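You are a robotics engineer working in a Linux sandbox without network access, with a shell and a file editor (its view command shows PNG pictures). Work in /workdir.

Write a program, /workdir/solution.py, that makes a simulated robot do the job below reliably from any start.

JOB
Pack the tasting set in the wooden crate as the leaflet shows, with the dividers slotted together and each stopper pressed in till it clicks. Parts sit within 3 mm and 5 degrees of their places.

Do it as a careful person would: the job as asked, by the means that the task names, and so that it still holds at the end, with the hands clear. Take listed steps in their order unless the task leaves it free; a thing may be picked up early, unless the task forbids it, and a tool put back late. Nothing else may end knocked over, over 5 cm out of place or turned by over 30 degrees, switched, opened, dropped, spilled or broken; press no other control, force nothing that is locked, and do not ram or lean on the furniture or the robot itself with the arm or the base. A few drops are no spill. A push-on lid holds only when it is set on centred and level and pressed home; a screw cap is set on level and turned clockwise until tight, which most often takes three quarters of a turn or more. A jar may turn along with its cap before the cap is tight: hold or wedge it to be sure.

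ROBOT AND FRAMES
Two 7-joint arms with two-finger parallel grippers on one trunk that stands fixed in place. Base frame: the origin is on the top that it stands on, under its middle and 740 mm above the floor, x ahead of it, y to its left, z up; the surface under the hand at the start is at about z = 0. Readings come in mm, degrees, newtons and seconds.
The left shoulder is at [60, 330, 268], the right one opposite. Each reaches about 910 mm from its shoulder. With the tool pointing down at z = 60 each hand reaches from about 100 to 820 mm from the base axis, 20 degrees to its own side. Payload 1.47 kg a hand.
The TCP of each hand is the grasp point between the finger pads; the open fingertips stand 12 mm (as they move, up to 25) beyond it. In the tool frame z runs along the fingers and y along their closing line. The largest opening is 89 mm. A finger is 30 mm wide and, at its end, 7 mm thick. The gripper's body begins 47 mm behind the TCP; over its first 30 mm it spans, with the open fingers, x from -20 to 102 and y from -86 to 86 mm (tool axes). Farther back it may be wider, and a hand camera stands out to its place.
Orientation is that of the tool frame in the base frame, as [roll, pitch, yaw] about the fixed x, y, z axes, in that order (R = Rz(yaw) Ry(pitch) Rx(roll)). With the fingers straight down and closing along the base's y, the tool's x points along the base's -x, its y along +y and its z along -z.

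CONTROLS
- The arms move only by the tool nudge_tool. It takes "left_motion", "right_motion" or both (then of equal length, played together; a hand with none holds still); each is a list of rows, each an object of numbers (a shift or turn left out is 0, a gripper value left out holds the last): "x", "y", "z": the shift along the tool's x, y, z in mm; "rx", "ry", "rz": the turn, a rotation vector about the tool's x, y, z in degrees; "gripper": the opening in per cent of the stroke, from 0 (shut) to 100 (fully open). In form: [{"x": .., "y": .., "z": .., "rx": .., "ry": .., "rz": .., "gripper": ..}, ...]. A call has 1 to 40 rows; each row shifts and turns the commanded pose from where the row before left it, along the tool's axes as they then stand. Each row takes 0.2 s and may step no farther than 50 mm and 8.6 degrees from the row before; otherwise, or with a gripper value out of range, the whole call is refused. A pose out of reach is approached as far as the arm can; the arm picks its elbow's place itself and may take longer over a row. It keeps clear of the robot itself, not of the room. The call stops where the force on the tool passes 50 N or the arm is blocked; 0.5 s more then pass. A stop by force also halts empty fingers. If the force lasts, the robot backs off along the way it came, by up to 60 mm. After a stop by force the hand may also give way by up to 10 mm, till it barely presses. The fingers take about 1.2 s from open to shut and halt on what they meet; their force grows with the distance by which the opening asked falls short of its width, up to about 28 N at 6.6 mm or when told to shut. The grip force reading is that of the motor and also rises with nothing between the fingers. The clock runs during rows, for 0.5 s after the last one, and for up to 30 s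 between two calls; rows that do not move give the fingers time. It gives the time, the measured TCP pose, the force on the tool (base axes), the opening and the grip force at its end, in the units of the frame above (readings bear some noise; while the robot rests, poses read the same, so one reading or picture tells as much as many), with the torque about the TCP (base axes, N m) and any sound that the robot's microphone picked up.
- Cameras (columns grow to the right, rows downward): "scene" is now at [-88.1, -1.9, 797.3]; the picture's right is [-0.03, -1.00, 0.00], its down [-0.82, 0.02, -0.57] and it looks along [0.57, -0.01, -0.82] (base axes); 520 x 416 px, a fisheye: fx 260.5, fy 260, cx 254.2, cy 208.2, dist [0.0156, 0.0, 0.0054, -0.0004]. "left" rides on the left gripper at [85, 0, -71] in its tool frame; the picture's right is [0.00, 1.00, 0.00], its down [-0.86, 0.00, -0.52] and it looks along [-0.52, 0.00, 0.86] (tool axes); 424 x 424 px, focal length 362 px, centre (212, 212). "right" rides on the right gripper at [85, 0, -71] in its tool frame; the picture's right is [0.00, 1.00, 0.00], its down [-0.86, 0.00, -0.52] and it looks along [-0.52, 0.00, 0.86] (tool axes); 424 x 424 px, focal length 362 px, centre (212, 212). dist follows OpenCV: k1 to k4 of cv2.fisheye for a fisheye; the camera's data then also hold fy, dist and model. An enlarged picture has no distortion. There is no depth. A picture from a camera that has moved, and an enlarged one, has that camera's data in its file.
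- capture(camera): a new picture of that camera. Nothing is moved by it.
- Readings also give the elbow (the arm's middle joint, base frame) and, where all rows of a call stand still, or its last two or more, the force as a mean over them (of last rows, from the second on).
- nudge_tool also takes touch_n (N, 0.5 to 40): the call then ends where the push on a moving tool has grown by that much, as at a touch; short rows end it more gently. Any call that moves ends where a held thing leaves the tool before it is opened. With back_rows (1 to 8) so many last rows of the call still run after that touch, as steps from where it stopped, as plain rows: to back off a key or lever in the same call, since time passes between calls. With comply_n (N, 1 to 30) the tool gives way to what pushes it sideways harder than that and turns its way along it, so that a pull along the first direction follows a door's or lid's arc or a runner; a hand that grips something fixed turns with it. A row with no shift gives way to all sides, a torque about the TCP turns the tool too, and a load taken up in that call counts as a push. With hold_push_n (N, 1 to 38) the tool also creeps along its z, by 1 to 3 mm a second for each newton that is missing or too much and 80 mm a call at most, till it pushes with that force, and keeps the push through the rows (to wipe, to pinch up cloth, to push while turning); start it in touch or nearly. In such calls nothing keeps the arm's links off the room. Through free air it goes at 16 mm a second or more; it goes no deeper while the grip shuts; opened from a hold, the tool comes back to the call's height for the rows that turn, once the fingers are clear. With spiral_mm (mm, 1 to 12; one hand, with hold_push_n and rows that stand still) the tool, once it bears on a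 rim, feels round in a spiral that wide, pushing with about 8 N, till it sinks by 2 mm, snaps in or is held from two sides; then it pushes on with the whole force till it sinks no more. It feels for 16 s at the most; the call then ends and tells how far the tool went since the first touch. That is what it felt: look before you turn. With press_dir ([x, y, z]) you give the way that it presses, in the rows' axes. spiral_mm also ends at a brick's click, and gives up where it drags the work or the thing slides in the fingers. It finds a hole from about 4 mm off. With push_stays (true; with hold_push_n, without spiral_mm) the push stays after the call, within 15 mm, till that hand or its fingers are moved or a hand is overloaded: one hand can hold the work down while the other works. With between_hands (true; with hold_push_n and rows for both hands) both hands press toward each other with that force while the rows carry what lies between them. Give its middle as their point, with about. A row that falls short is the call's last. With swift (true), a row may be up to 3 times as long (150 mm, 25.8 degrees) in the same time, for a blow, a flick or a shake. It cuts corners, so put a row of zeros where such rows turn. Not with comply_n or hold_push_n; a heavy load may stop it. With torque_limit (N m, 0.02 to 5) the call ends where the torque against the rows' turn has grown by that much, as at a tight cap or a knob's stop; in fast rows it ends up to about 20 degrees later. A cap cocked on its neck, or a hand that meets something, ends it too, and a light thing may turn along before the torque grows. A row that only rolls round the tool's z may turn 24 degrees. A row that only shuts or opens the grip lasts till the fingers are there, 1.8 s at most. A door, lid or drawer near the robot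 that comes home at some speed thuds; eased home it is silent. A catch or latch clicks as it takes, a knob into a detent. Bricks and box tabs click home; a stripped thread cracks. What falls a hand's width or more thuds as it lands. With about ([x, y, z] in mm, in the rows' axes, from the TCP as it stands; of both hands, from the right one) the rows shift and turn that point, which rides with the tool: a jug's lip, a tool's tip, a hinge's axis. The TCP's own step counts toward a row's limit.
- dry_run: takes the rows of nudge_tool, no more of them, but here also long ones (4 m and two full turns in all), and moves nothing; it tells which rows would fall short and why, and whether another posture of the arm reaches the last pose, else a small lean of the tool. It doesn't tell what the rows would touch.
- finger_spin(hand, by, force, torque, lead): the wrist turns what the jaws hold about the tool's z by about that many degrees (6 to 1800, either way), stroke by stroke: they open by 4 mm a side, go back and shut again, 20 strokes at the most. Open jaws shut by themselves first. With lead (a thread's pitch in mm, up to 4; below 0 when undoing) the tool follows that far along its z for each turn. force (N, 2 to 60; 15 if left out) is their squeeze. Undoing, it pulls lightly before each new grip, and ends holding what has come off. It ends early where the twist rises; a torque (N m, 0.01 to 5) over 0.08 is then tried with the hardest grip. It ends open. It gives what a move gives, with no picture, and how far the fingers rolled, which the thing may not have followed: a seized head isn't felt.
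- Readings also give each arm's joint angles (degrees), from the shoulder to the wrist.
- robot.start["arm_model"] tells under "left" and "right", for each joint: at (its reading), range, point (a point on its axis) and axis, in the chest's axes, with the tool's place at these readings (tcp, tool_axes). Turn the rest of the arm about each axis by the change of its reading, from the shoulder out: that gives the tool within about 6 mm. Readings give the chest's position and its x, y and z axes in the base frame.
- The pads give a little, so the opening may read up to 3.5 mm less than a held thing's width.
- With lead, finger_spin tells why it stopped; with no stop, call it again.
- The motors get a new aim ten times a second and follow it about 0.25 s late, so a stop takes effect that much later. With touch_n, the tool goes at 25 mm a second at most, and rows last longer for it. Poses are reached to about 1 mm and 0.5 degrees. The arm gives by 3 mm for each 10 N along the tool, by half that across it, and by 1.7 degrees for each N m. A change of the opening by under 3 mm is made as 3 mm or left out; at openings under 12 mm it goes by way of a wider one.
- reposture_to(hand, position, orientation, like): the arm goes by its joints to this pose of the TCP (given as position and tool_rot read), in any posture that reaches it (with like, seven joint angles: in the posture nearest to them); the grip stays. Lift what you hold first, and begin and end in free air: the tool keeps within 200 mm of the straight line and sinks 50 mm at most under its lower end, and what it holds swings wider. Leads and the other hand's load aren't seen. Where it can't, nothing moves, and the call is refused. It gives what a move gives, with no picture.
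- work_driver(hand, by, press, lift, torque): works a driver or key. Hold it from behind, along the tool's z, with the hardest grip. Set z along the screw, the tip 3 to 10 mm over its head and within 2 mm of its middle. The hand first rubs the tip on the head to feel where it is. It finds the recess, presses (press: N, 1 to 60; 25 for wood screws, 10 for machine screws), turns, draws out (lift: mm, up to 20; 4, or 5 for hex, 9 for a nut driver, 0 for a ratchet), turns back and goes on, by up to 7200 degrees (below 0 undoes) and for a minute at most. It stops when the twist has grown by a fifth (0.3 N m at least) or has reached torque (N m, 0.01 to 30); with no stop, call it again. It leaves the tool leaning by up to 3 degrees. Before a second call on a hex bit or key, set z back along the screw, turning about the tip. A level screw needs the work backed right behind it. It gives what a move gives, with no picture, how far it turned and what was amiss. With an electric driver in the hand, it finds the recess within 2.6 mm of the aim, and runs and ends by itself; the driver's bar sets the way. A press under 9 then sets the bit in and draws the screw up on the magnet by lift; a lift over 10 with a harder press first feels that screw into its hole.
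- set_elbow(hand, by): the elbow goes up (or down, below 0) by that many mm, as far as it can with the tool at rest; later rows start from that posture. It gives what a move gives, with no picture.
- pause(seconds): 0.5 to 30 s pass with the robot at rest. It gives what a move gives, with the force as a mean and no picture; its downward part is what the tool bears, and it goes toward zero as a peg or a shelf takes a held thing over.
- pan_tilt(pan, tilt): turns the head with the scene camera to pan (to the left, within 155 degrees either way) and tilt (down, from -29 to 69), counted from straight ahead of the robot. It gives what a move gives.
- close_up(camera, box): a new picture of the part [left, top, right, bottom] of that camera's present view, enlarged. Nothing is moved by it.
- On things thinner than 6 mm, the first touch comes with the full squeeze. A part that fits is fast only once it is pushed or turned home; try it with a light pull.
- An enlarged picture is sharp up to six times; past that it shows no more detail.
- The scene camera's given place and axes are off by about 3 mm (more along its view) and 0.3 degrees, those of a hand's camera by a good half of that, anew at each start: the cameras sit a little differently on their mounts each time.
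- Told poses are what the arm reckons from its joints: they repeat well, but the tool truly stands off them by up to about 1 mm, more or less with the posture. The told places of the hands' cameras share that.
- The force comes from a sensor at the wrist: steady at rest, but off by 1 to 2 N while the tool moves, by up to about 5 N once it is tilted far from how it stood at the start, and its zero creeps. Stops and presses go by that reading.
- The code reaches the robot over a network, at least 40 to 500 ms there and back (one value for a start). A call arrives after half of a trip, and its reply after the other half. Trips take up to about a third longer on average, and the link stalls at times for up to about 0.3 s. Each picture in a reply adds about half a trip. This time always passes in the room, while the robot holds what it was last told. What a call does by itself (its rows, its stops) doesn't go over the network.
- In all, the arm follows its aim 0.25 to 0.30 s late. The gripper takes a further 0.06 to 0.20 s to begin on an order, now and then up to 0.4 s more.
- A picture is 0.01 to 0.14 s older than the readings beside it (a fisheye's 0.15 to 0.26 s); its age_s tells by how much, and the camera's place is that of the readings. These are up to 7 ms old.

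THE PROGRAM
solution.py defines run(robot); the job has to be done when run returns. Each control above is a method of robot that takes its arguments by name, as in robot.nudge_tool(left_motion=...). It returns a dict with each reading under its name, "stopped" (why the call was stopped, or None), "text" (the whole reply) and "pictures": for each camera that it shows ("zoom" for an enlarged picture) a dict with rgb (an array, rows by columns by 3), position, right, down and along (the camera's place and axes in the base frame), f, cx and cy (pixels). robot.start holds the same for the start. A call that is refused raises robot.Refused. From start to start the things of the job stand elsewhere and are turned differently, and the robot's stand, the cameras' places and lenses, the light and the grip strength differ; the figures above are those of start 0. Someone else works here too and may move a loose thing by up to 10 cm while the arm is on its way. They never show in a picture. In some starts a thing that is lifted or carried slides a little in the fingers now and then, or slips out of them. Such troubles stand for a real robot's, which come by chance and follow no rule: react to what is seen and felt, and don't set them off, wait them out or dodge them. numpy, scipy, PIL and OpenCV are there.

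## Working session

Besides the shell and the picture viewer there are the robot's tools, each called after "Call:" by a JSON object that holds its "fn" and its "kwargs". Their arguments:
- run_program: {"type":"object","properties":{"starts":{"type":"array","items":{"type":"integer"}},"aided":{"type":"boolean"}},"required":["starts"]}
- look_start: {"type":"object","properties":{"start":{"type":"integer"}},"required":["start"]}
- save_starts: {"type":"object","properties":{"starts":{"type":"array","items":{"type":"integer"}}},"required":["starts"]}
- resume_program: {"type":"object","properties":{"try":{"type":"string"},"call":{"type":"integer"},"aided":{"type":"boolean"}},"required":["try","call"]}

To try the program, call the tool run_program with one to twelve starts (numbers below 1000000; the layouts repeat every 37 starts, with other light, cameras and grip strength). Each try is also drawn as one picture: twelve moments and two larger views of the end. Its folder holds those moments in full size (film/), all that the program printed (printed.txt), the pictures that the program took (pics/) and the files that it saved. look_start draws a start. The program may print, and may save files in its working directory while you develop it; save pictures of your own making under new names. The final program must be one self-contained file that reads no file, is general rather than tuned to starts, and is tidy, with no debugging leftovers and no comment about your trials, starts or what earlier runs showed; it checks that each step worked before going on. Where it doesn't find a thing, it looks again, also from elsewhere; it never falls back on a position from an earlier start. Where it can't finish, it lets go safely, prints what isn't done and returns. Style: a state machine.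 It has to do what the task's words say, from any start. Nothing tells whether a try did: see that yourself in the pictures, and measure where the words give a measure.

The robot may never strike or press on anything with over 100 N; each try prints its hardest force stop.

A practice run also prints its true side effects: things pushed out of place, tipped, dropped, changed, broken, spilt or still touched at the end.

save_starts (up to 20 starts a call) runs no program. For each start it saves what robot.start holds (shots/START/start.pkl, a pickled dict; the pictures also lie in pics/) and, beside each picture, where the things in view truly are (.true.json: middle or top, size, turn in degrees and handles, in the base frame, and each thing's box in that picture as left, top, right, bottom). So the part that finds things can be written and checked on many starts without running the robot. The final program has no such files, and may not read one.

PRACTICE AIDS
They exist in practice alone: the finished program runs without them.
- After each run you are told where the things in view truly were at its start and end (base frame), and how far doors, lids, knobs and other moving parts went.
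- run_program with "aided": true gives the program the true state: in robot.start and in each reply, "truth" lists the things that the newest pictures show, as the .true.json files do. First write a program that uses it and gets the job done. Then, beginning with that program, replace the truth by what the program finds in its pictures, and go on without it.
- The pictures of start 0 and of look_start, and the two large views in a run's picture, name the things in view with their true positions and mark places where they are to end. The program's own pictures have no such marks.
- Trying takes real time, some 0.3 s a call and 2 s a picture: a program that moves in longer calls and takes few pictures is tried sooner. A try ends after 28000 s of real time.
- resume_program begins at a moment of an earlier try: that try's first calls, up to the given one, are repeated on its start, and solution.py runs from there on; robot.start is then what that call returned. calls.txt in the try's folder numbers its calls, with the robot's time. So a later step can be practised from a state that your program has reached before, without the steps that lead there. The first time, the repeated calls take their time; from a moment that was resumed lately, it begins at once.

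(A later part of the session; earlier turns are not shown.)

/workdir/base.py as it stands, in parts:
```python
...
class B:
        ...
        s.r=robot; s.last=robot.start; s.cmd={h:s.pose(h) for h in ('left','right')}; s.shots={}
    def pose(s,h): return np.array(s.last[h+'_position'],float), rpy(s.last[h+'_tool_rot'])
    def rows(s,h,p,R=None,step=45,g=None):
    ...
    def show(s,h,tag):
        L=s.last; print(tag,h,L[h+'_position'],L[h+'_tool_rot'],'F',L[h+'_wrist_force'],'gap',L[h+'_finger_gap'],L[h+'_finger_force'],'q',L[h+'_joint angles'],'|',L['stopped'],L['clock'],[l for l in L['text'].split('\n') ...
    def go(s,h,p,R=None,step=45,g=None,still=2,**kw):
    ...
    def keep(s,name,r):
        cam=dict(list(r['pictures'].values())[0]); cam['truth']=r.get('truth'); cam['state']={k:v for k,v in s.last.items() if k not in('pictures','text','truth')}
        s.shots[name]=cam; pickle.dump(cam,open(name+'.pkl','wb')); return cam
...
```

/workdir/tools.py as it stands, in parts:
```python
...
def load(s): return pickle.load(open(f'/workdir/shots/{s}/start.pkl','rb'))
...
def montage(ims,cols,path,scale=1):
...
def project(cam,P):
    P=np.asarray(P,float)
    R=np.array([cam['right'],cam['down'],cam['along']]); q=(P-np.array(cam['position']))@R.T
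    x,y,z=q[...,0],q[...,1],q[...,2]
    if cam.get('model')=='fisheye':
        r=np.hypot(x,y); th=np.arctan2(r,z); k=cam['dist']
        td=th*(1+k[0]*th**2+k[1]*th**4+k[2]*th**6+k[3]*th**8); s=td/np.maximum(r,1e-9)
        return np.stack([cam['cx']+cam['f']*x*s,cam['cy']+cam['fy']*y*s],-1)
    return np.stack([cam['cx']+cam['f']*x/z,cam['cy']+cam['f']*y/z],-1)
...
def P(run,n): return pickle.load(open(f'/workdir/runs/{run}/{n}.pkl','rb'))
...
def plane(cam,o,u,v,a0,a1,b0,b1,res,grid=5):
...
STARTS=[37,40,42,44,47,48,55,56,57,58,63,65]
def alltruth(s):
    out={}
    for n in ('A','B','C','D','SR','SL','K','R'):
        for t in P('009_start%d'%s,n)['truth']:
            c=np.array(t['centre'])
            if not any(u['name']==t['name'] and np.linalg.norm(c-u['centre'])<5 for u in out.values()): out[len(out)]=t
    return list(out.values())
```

View /workdir/tmp/m.png

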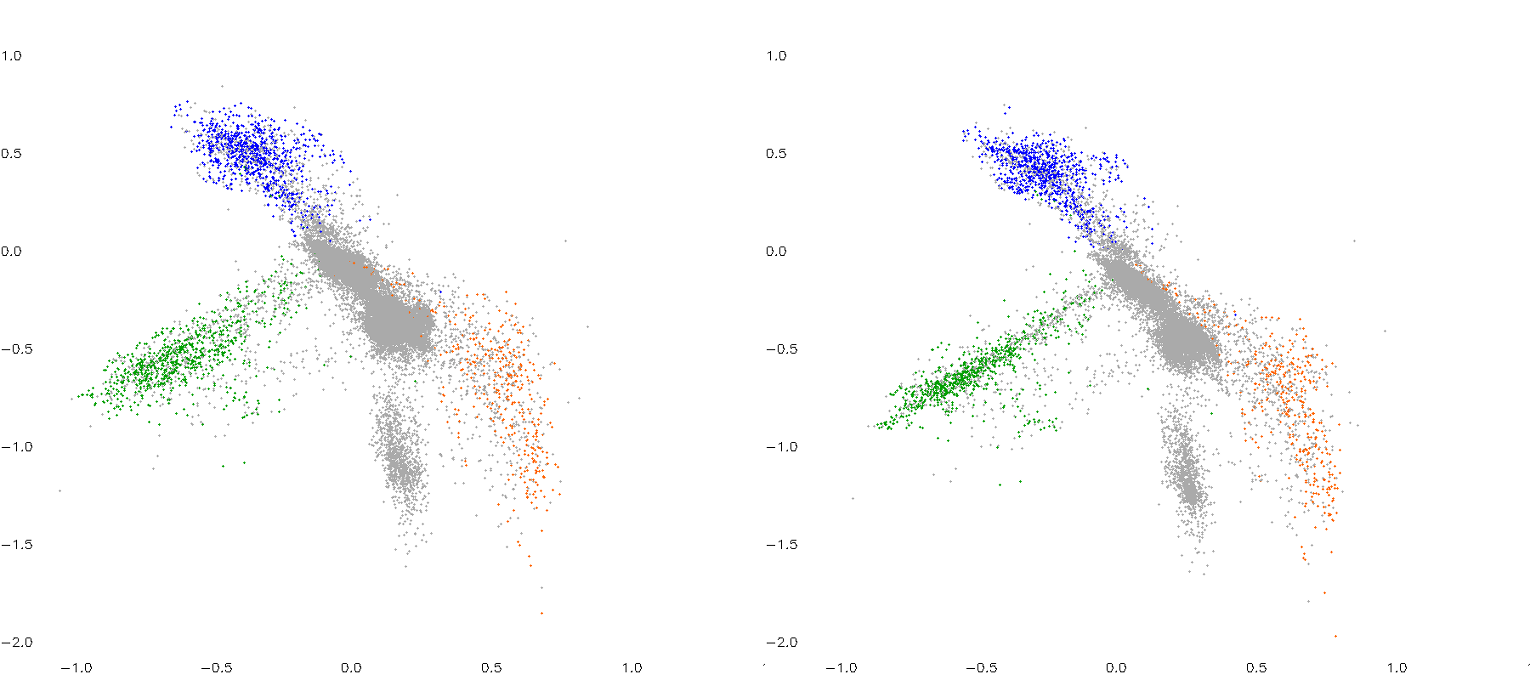

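```bash
mkdir -p /workdir/src; cd /workdir; cat > src/a_geometry.py <<'E'
"""Packs the tasting set in the wooden crate, as the leaflet shows.

The program is a state machine (class Job, at the end). Things are found by fitting their
known shapes to the pictures, every grasp is planned against a model of the table, and each
step is checked by sight and by feel before the next one begins.
Lengths are in mm, in the robot's base frame; angles are in radians unless said otherwise.
"""
import math
from dataclasses import dataclass, field, replace

import cv2
import numpy as np
from scipy.spatial.transform import Rotation

# ---------------------------------------------------------------- geometry

X, Y, Z = np.eye(3)
rad = math.radians


def unit(v):
    return v / np.maximum(np.linalg.norm(v, axis=-1, keepdims=True), 1e-9)


def dot(a, b):
    return (a * b).sum(-1)


def dist(a, b=0.0):
    return float(np.linalg.norm(np.subtract(a, b)))


def wrap(angle):
    return (angle + math.pi) % (2 * math.pi) - math.pi


def turn(rotvec):
    """Rotation matrices of rotation vectors (..., 3)."""
    v = np.asarray(rotvec, float)
    return Rotation.from_rotvec(v.reshape(-1, 3)).as_matrix().reshape(v.shape[:-1] + (3, 3))


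def rotvec(matrix):
    m = np.asarray(matrix)
    return Rotation.from_matrix(m.reshape(-1, 3, 3)).as_rotvec().reshape(m.shape[:-1])


def about_z(angle):
    return turn(np.multiply.outer(angle, Z))


def heading(angle):
    return np.stack([np.cos(angle), np.sin(angle), np.zeros_like(angle)], -1)


def between(a, b):
    """The least rotation that takes direction a to direction b."""
    axis = np.cross(a, b)
    return turn(unit(axis) * math.atan2(dist(axis), a @ b))


@dataclass
class Pose:
    p: np.ndarray
    R: np.ndarray

    def __matmul__(self, other):
        return Pose(self.p + self.R @ other.p, self.R @ other.R)

    def inverse(self):
        return Pose(-self.R.T @ self.p, self.R.T)

    def out(self, points):
        """Points of this frame, in the frame around it."""
        return np.asarray(points, float) @ self.R.T + self.p

    def into(self, points):
        return (np.asarray(points, float) - self.p) @ self.R

    def shifted(self, shift):
        return Pose(self.p + shift, self.R)

    def at_height(self, z):
        return self.shifted((z - self.p[2]) * Z)

    def towards(self, other, part):
        return Pose(self.p + part * (other.p - self.p), self.R @ turn(part * rotvec(self.R.T @ other.R)))

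    def angle_to(self, other):
        return dist(rotvec(self.R.T @ other.R))

    @property
    def yaw(self):
        return math.atan2(self.R[1, 0], self.R[0, 0])


def flat_pose(x, y, z, yaw):
    return Pose(np.array([x, y, z], float), about_z(yaw))


def maximise(score, start, spread, rounds=8, size=80):
    """Cross-entropy search; score takes a batch of parameter rows. Gives the best row and its score."""
    rng = np.random.default_rng(0)
    best, mean = np.array(start, float), np.array(start, float)
    spread = np.array(spread, float)
    cover, top = np.eye(len(spread)), -np.inf
    for _ in range(rounds):
        steps = rng.standard_normal((size, len(spread))) @ np.linalg.cholesky(cover).T
        rows = np.vstack([best, mean, mean + steps * spread])
        values = score(rows)
        order = np.argsort(-values)
        best, top = rows[order[0]], values[order[0]]
        elite = rows[order[:max(8, size // 6)]]
        steps = (elite - mean) / np.maximum(spread, 1e-9)
        cover = 0.25 * cover + 0.75 * steps.T @ steps / len(elite) + 1e-9 * np.eye(len(spread))
        mean = elite.mean(0)
    return best, float(top)

E
cat > src/b_view.py <<'E'

# ---------------------------------------------------------------- pictures

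WOOD_HUE = np.array([0.22, -0.38])      # log(R/G) and log(B/G) of the table top in white light


def ramp(value, low, high):
    return np.clip((value - low) / (high - low), 0, 1)


def log_colour(rgb, blur):
    """Channels: brightness, log(R/G), log(B/G)."""
    L = np.log(cv2.GaussianBlur(rgb.astype(np.float32), (0, 0), blur) + 6)
    return np.dstack([L.mean(2), L[..., 0] - L[..., 1], L[..., 2] - L[..., 1]])


def colour_cast(rgb):
    """How far the table's colour in a picture is from its colour in white light."""
    hue = log_colour(rgb, 2.0)[..., 1:].reshape(-1, 2)
    centre = WOOD_HUE
    for reach in (0.22, 0.15, 0.1, 0.1):
        near = np.linalg.norm(hue - centre, axis=1) < reach
        if near.sum() > 500:
            centre = np.median(hue[near], axis=0)
    return centre - WOOD_HUE


class View:
    """A picture with its camera; maps of it are worked out when they are first needed."""

    def __init__(self, picture, cast=(0.0, 0.0), mount=None):
        self.rgb, self.cast, self.maps = picture["rgb"], np.float32(cast), {}
        self.pose = Pose(np.array(picture["position"], float),
                         np.column_stack([picture["right"], picture["down"], picture["along"]]))
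        if mount is not None:
            self.pose = self.pose @ mount
        self.f, self.centre = picture["f"], np.array([picture["cx"], picture["cy"]], float)
        self.fisheye = picture["dist"] if picture.get("model") == "fisheye" else None
        self.free = np.ones(self.rgb.shape[:2], np.float32)    # 0 where the robot hides the view

    def project(self, points):
        q = self.pose.into(points)
        if self.fisheye is None:
            return self.centre + self.f * q[..., :2] / np.maximum(q[..., 2:], 1.0)
        r = np.linalg.norm(q[..., :2], axis=-1, keepdims=True)
        angle = np.arctan2(r, q[..., 2:])
        angle = angle * (1 + sum(k * angle ** (2 * i + 2) for i, k in enumerate(self.fisheye)))
        return self.centre + self.f * angle * q[..., :2] / np.maximum(r, 1e-9)

    def on_level(self, pixels, z):
        """Where the rays of these pixels meet the height z."""
        q = (np.asarray(pixels, float) - self.centre) / self.f
        ray = np.concatenate([q, np.ones_like(q[..., :1])], -1) @ self.pose.R.T
        return self.pose.p + ray * (z - self.pose.p[2]) / np.minimum(ray[..., 2:], -1e-3)

    def pixel_size(self, point):
        return max(self.pose.into(point)[2], 1.0) / self.f

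    @staticmethod
    def read(image, pixels, border=cv2.BORDER_CONSTANT):
        """The image's values at pixels (..., 2), interpolated."""
        flat = np.float32(pixels).reshape(-1, 2) - 0.5
        padded = np.pad(flat, ((0, -len(flat) % 1024), (0, 0))).reshape(-1, 1024, 2)
        values = cv2.remap(image, padded, None, cv2.INTER_LINEAR, borderMode=border)
        return values.reshape((-1,) + image.shape[2:])[:len(flat)].reshape(pixels.shape[:-1] + image.shape[2:])

    def at(self, image, points):
        return self.read(image, self.project(points))

    def cached(self, key, make):
        if key not in self.maps:
            self.maps[key] = make()
        return self.maps[key]

    def colour(self, blur=0.8):
        return self.cached(("colour", blur), lambda: log_colour(self.rgb, blur) - np.float32([0, *self.cast]))

    def mask(self, name):
        """How much each pixel (0 to 1) looks like that material."""
        def make():
            light, red, blue = cv2.split(self.colour())
            if name == "blue":
                return ramp(blue - 0.6 * red, 0.17, 0.37) * ramp(blue, 0.1, 0.2) * ramp(light, 3.0, 3.3)
            if name == "green":
                return ramp(np.minimum(-red - 0.6 * blue - 0.1, -2 * red + 0.05), 0.08, 0.3) * ramp(-blue, -0.05, 0.1)
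            if name == "orange":
                return ramp(red + 0.45 * np.clip(blue + 0.38, 0, 0.3), 0.29, 0.41) * ramp(-blue, 0.12, 0.25)
            if name == "brown":
                return ramp(red + 0.6 * blue, 0.03, 0.1) * ramp(-red, -0.42, -0.34) * ramp(red, 0.06, 0.13)
            if name == "yellow":
                return ramp(-blue, 0.6, 0.75) * ramp(-red, -0.36, -0.28) * ramp(red, -0.02, 0.06)
            return ramp(blue - red, -0.45, -0.28)    # grey
        return self.cached(name, make)

    def sees(self, points):
        return self.at(self.free, points)

    def hide(self, points):
        """Mark the convex hull of these points as hidden."""
        points = points[self.pose.into(points)[:, 2] > 15]
        if len(points) > 2:
            corners = np.clip(self.project(points), -3000, 3000).astype(np.int32)
            cv2.fillConvexPoly(self.free, cv2.convexHull(corners), 0.0)

    def steps(self, image, points, normals, reach):
        """The image's step, from outside to inside, across edges at points with outward normals."""
        here = self.project(points)
        across = reach * unit(self.project(points + 0.5 * normals) - here)
        step = (self.read(image, here - across, cv2.BORDER_REPLICATE)
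                - self.read(image, here + across, cv2.BORDER_REPLICATE))
        seen = self.read(self.free, here)
        return step * (seen[..., None] if image.ndim == 3 else seen)


def line(a, b, normal, spacing):
    """Rows of a point and its outward normal along an edge from a to b."""
    a, b = np.array(a, float), np.array(b, float)
    count = max(2, round(dist(a, b) / spacing))
    points = a + np.outer((np.arange(count) + 0.5) / count, b - a)
    return np.hstack([points, np.tile(np.array(normal, float), (count, 1))])


def mirrored(edges, axis):
    flip = np.ones(6)
    flip[[axis, axis + 3]] = -1
    return np.vstack([edges, edges * flip])


def placed(edges, p, R):
    """Edge points and normals for a batch of poses."""
    return edges[:, :3] @ R.swapaxes(-1, -2) + p[..., None, :], edges[:, 3:] @ R.swapaxes(-1, -2)


def soft(step, scale):
    """A step, levelled off so that a few strong edges don't outweigh the rest."""
    return step / (np.abs(step) + scale)


def strength(step, scale=0.25):
    """The levelled size of a colour step."""
    return soft(np.sqrt(step[..., 0] ** 2 + 4 * (step[..., 1] ** 2 + step[..., 2] ** 2)), scale)

E
cat > tmp/fing.py <<'E'
import sys; sys.path.insert(0,'/workdir')
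from tools import *
exec(open('src/a_geometry.py').read()); exec(open('src/b_view.py').read())
np.set_printoptions(precision=2,suppress=True,linewidth=150)
def tool(d,h): return Pose(np.array(d[h+'_position']),Rotation.from_euler('xyz',d[h+'_tool_rot'],degrees=True).as_matrix())
def edges(g,wx,wx2,tz,th):
    return mirrored(np.vstack([line([12,g,tz],[-12,g,tz],[0,0,1],1),line([-wx2,g,tz-4],[-wx2,g,-15],[-1,0,0],1),line([wx,g+th,tz-3],[wx,g+th,3],[0,1,0],.5),line([wx-.9,g+2.5,tz-.9],[wx-.9,g+th-1,tz-.9],[0,0,1],.3)]),1)
acc=0; M=[]
for s in range(37):
    d=load(s)
    for h in ('left','right'):
        v=View(d['pictures'][h]); T=tool(d,h); m=T.inverse()@v.pose; M.append(np.r_[m.p,np.degrees(rotvec(m.R)),v.f,d[h+'_finger_gap']])
M=np.array(M); print(M.mean(0),M.std(0))
ims=[]
for s,h in ((0,'left'),(0,'right'),(5,'right'),(9,'left')):
    d=load(s); v=View(d['pictures'][h]); T=tool(d,h)
    im=cv2.resize((255*(v.rgb/255.)**.5).astype(np.uint8),None,fx=3,fy=3,interpolation=cv2.INTER_CUBIC)
    for u in v.project(T.out(edges(44.4,15,15,12,7)[:,:3])): cv2.circle(im,tuple((u*3).astype(int)),1,(255,0,0),-1)
    ims.append(np.hstack([im[750:,:330],im[750:,-330:]]))
montage(ims,2,'tmp/m.png')
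E
python3 tmp/fing.py
```

```text
[ 85.26  -0.12 -70.57 -24.39 -24.4   87.58 362.5   88.79] [0.49 0.49 0.23 0.06 0.07 0.06 0.   0.07]
```

View /workdir/tmp/m.png

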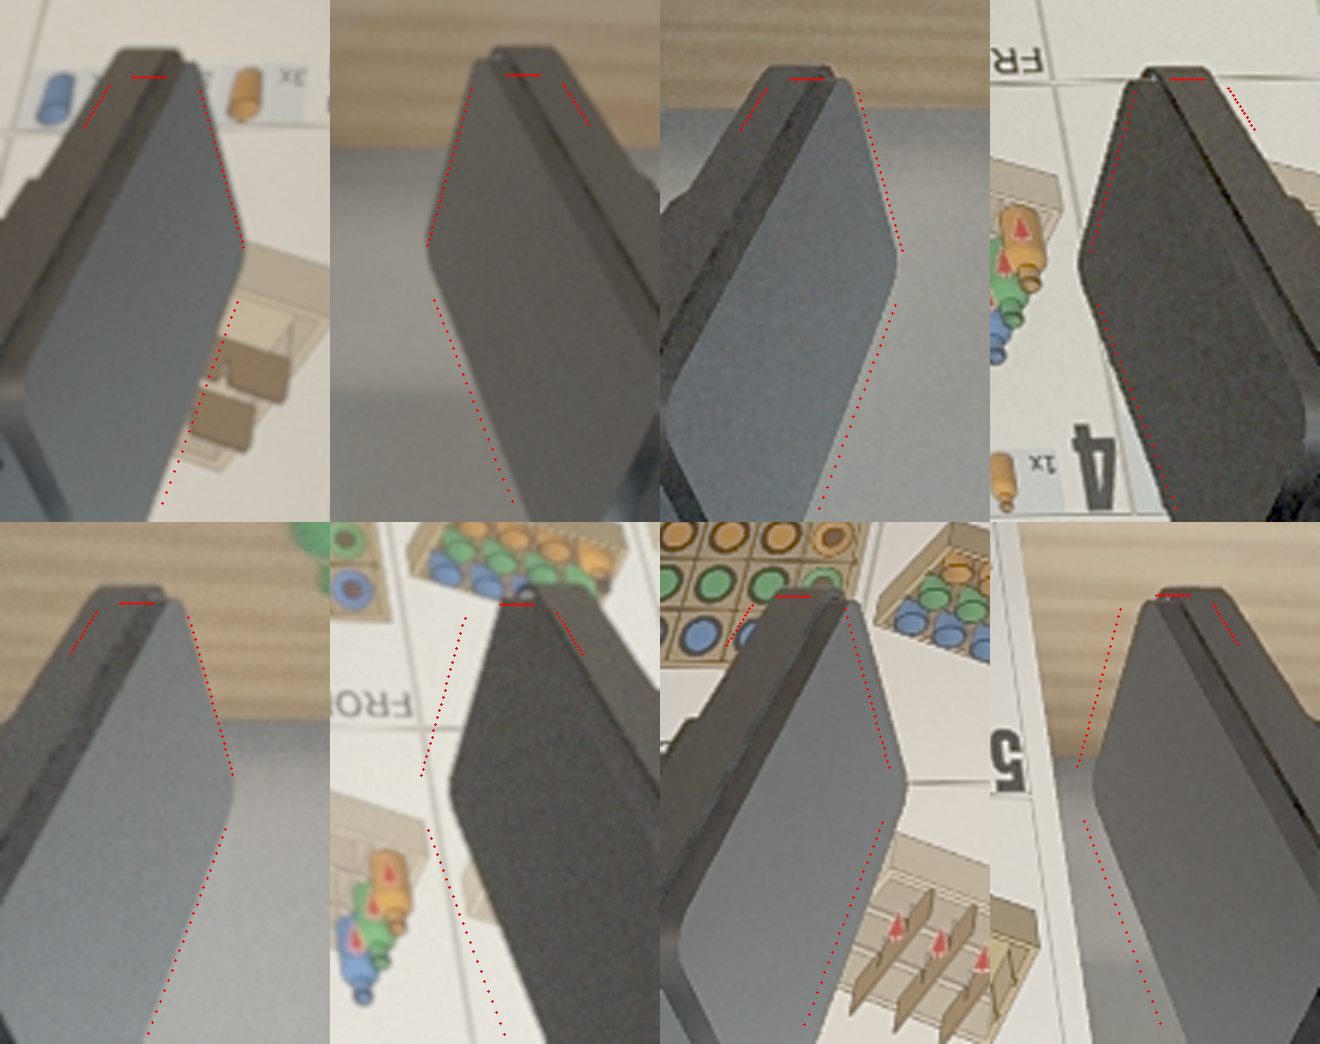

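```bash
cd /workdir; cat > tmp/fing.py <<'E'
import sys; sys.path.insert(0,'/workdir')
from tools import *
exec(open('src/a_geometry.py').read()); exec(open('src/b_view.py').read())
np.set_printoptions(precision=2,suppress=True,linewidth=150)
def tool(d,h): return Pose(np.array(d[h+'_position']),Rotation.from_euler('xyz',d[h+'_tool_rot'],degrees=True).as_matrix())
for s in (37,55):
    for n in 'ABCD':
        c=P('009_start%d'%s,n); m=tool(c['state'],'right').inverse()@View(c).pose; print(s,n,m.p,np.degrees(rotvec(m.R)),colour_cast(c['rgb']))
def edges(g,a):
    # inner tip edge, inner far edge, outer edge, top of tip, backing outer edge
    return mirrored(np.vstack([line([11,g+a[0],12],[-10,g+a[0]+a[5],12],[0,-.7,.7],1.2),line([-15,g+a[1],6],[-15,g+a[1]+a[6],-15],[-.7,-.7,0],1.2),line([16,g+7+a[2],9],[16,g+7+a[2],2],[0,1,0],.6),line([15.5+a[3],g+3,11.5],[15.5+a[3],g+6,11.5],[0,0,1],.2)]),1)
V=[]
for s in range(37):
    d=load(s)
    for h in ('left','right'):
        v=View(d['pictures'][h]); v.pose=tool(d,h).inverse()@v.pose; V.append(v)
def sc(v,E,t,blur):
    pts=E[:,:3]-t[:,None]; st=v.steps(v.colour(blur),pts,np.broadcast_to(E[:,3:],pts.shape),1.3*blur+.3)
    return (strength(st,.4)-.5*soft(st[...,0],.4)).mean(1)
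a=np.array([0,.5,0,0,0,0,0.])
for it in range(4):
    E=edges(44.4,a); Ts=[];S=[]
    for v in V:
        t,_=maximise(lambda t:sc(v,E,t,2.5),[0,0,0],[1.5]*3,6,150); t,q=maximise(lambda t:sc(v,E,t,.8),t,[.4]*3,6); Ts.append(t);S.append(q)
    Ts=np.array(Ts); print(a,'mean',Ts.mean(0),'std',Ts.std(0),np.mean(S),np.min(S))
    Ts=Ts-Ts.mean(0)*(it in (0,1,2))
    a,_=maximise(lambda A:np.array([np.mean([sc(v,edges(44.4,x),t[None],.8 if it else 1.5)[0] for v,t in zip(V[::2],Ts[::2])]) for x in A]),a,[.3,.3,.3,.3,0,.2,.2],5,30)
print(a)
E
time python3 tmp/fing.py
```

```text
37 A [ 85.73   0.05 -70.2 ] [-24.39 -24.35  87.63] [-0.02  0.01]
37 B [ 85.81  -0.08 -70.08] [-24.39 -24.36  87.59] [-0.03  0.  ]
37 C [ 85.81   0.5  -70.49] [-24.34 -24.4   87.69] [-0.03 -0.01]
37 D [ 84.95  -0.71 -70.27] [-24.31 -24.44  87.62] [-0.03  0.04]
55 A [ 85.66   0.75 -70.41] [-24.5  -24.37  87.55] [ 0.04 -0.02]
55 B [ 85.83   0.72 -70.18] [-24.48 -24.39  87.49] [-0.06  0.04]
55 C [ 85.98   0.76 -70.34] [-24.46 -24.45  87.51] [-0.05  0.03]
55 D [ 85.73  -0.8  -70.32] [-24.42 -24.34  87.53] [0.02 0.02]
[0.  0.5 0.  0.  0.  0.  0. ] mean [0.37 0.26 1.12] std [1.34 1.2  1.78] 0.8999862944757616 0.6190074682235718
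[ 1.01 -0.14 -0.49 -1.22  0.   -0.2   0.28] mean [-0.14  0.26  0.01] std [1.34 1.2  1.81] 0.8761922024391793 0.6012231707572937
[ 0.76  0.13 -0.27 -1.28  0.   -0.08  0.17] mean [ 0.02  0.26 -0.02] std [1.35 1.2  1.81] 0.9099023591827702 0.6246760487556458
[ 0.69  0.19 -0.28 -1.3   0.   -0.03  0.12] mean [0.   0.26 0.  ] std [1.35 1.2  1.81] 0.9112583825717101 0.6249971985816956
[ 0.68  0.2  -0.27 -1.32  0.   -0.    0.07]
real	0m12.995s
user	0m12.750s
sys	0m0.431s
```

```bash
cd /workdir
cat > tmp/size.py <<'E'
import sys; sys.path.insert(0,'/workdir')
from tools import *
exec(open('src/a_geometry.py').read()); exec(open('src/b_view.py').read())
np.set_printoptions(precision=1,suppress=True,linewidth=150)
def fit(vs,model,x0,sp,blurs=(3,1.5,.8)):
    for b in blurs:
        def sc(A):
            E=np.array([model(a) for a in A]); return sum(strength(v.steps(v.colour(b),E[...,:3],E[...,3:],1.3*b)).mean(1) for v in vs)
        x0,q=maximise(sc,x0,sp,8,100); sp=np.array(sp)*.35
    return x0,q
t=(np.arange(24)+.5)[:,None]/24
def seg(a,b,n): a=np.array(a);return np.hstack([a+t*(np.array(b)-a),np.tile(n,(24,1))])
def mat(a): x0,x1,y0,y1=a; return np.vstack([seg([x0,y0,9],[x0,y1,9],-X),seg([x1,y0,9],[x1,y1,9],X),seg([x0,y0,9],[x1,y0,9],-Y),seg([x0,y1,9],[x1,y1,9],Y)])
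def leaf(a):
    x,y0,y1,el,z=a; up=np.array([math.cos(rad(el)),0,math.sin(rad(el))]); A=np.array([x,y0,z]);B=np.array([x,y1,z])
    return np.vstack([seg(A,B,-up),seg(A,A+up*200,-Y),seg(B,B+up*200,Y)])
for s in STARTS:
    r='009_start%d'%s; T=alltruth(s); d=max([t['centre'] for t in T if 'short' in t['name']]); c=np.array([d[0],d[1]-260])
    vs=[View(P(r,n)) for n in ('SL','SR','A','C','D','R','K')]
    m,q=fit(vs,mat,[c[0]-172,c[0]+122,c[1]-405,c[1]+365],[6,6,12,12]); l,q2=fit(vs[:4],leaf,[c[0]+145,c[1]-210,c[1]+210,55,3],[6,10,10,2,0])
    print(s,c,'mat',m-c[[0,0,1,1]],'leaf',l-[c[0],c[1],c[1],0,0],round(q,1),round(q2,1))
v=P('009_start37','S'); print(v['position'])
up=np.array([math.cos(rad(55)),0,math.sin(rad(55))])
montage([plane(P('004_start0','z0'),[315+143,130,3],-Y,up,-260,260,-40,360,1,20),plane(P('009_start55','K'),[365,30,9+18],Y,X,-100,100,-200,-80,.33,10)],2,'tmp/m.png')
E
time python3 tmp/size.py
```

```text
37 [315. 130.] mat [-159.3   96.3 -404.   292.9] leaf [ 143.7 -198.8  217.7   58.7    3. ] 1.4 1.2
40 [365.  30.] mat [-162.1  140.6 -402.6  292.7] leaf [ 141.4 -224.7  193.5   52.1    3. ] 1.6 1.1
42 [365. 130.] mat [-157.5   93.9 -398.9  210.8] leaf [ 142.  -218.6  192.8   57.7    3. ] 1.5 1.0
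44 [365. 130.] mat [-160.3  139.2 -399.7  293.3] leaf [ 139.1 -190.1  224.    57.4    3. ] 1.8 1.1
47 [315.  80.] mat [-162.3   94.1 -402.6  292.1] leaf [ 157.7 -201.3  223.7   58.1    3. ] 1.6 1.3
48 [365.  30.] mat [-159.7  136.3 -399.4  398.5] leaf [ 136.4 -194.1  225.1   51.6    3. ] 1.6 1.0
55 [365.  30.] mat [-159.2  139.3 -402.3  291.5] leaf [ 140.7 -225.7  191.1   54.4    3. ] 1.5 1.1
56 [365.  30.] mat [-158.4  140.5 -397.8  293.2] leaf [ 137.3 -271.8  180.4   60.9    3. ] 1.5 0.9
57 [365. 130.] mat [-158.2  142.6 -403.7  316.5] leaf [ 144.2 -209.   199.1   59.7    3. ] 1.4 1.2
58 [315. -20.] mat [-158.7   91.5 -398.4  292.3] leaf [ 137.5 -233.8  186.7   52.4    3. ] 1.6 1.1
63 [365.  30.] mat [-160.4  139.6 -399.4  395.5] leaf [ 141.1 -211.4  205.8   53.1    3. ] 1.7 1.0
65 [365. 130.] mat [-159.2  141.7 -397.5  318.4] leaf [ 161.8 -192.1  229.2   56.6    3. ] 1.4 1.1
[-95.9  -3.4 789.2]Traceback (most recent call last):
  File "/workdir/tmp/size.py", line 24, in <module>
    montage([plane(P('004_start0','z0'),[315+143,130,3],-Y,up,-260,260,-40,360,1,20),plane(P('009_start55','K'),[365,30,9+18],Y,X,-100,100,-200,-80,.33,10)],2,'tmp/m.png')
             ~~~~~^^^^^^^^^^^^^^^^^^^^^^^^^^^^^^^^^^^^^^^^^^^^^^^^^^^^^^^^^^^^^^^^^^
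  File "/workdir/tools.py", line 42, in plane
    uv=project(cam,np.array(o,float)+A[...,None]*np.array(u,float)+Bv[...,None]*np.array(v,float)).astype(np.float32)
       ~~~~~~~^^^^^^^^^^^^^^^^^^^^^^^^^^^^^^^^^^^^^^^^^^^^^^^^^^^^^^^^^^^^^^^^^^^^^^^^^^^^^^^^^^^^
  File "/workdir/tools.py", line 21, in project
    R=np.array([cam['right'],cam['down'],cam['along']]); q=(P-np.array(cam['position']))@R.T
                ~~~^^^^^^^^^
KeyError: 'right'

real	0m8.570s
user	0m8.495s
sys	0m0.154s
```

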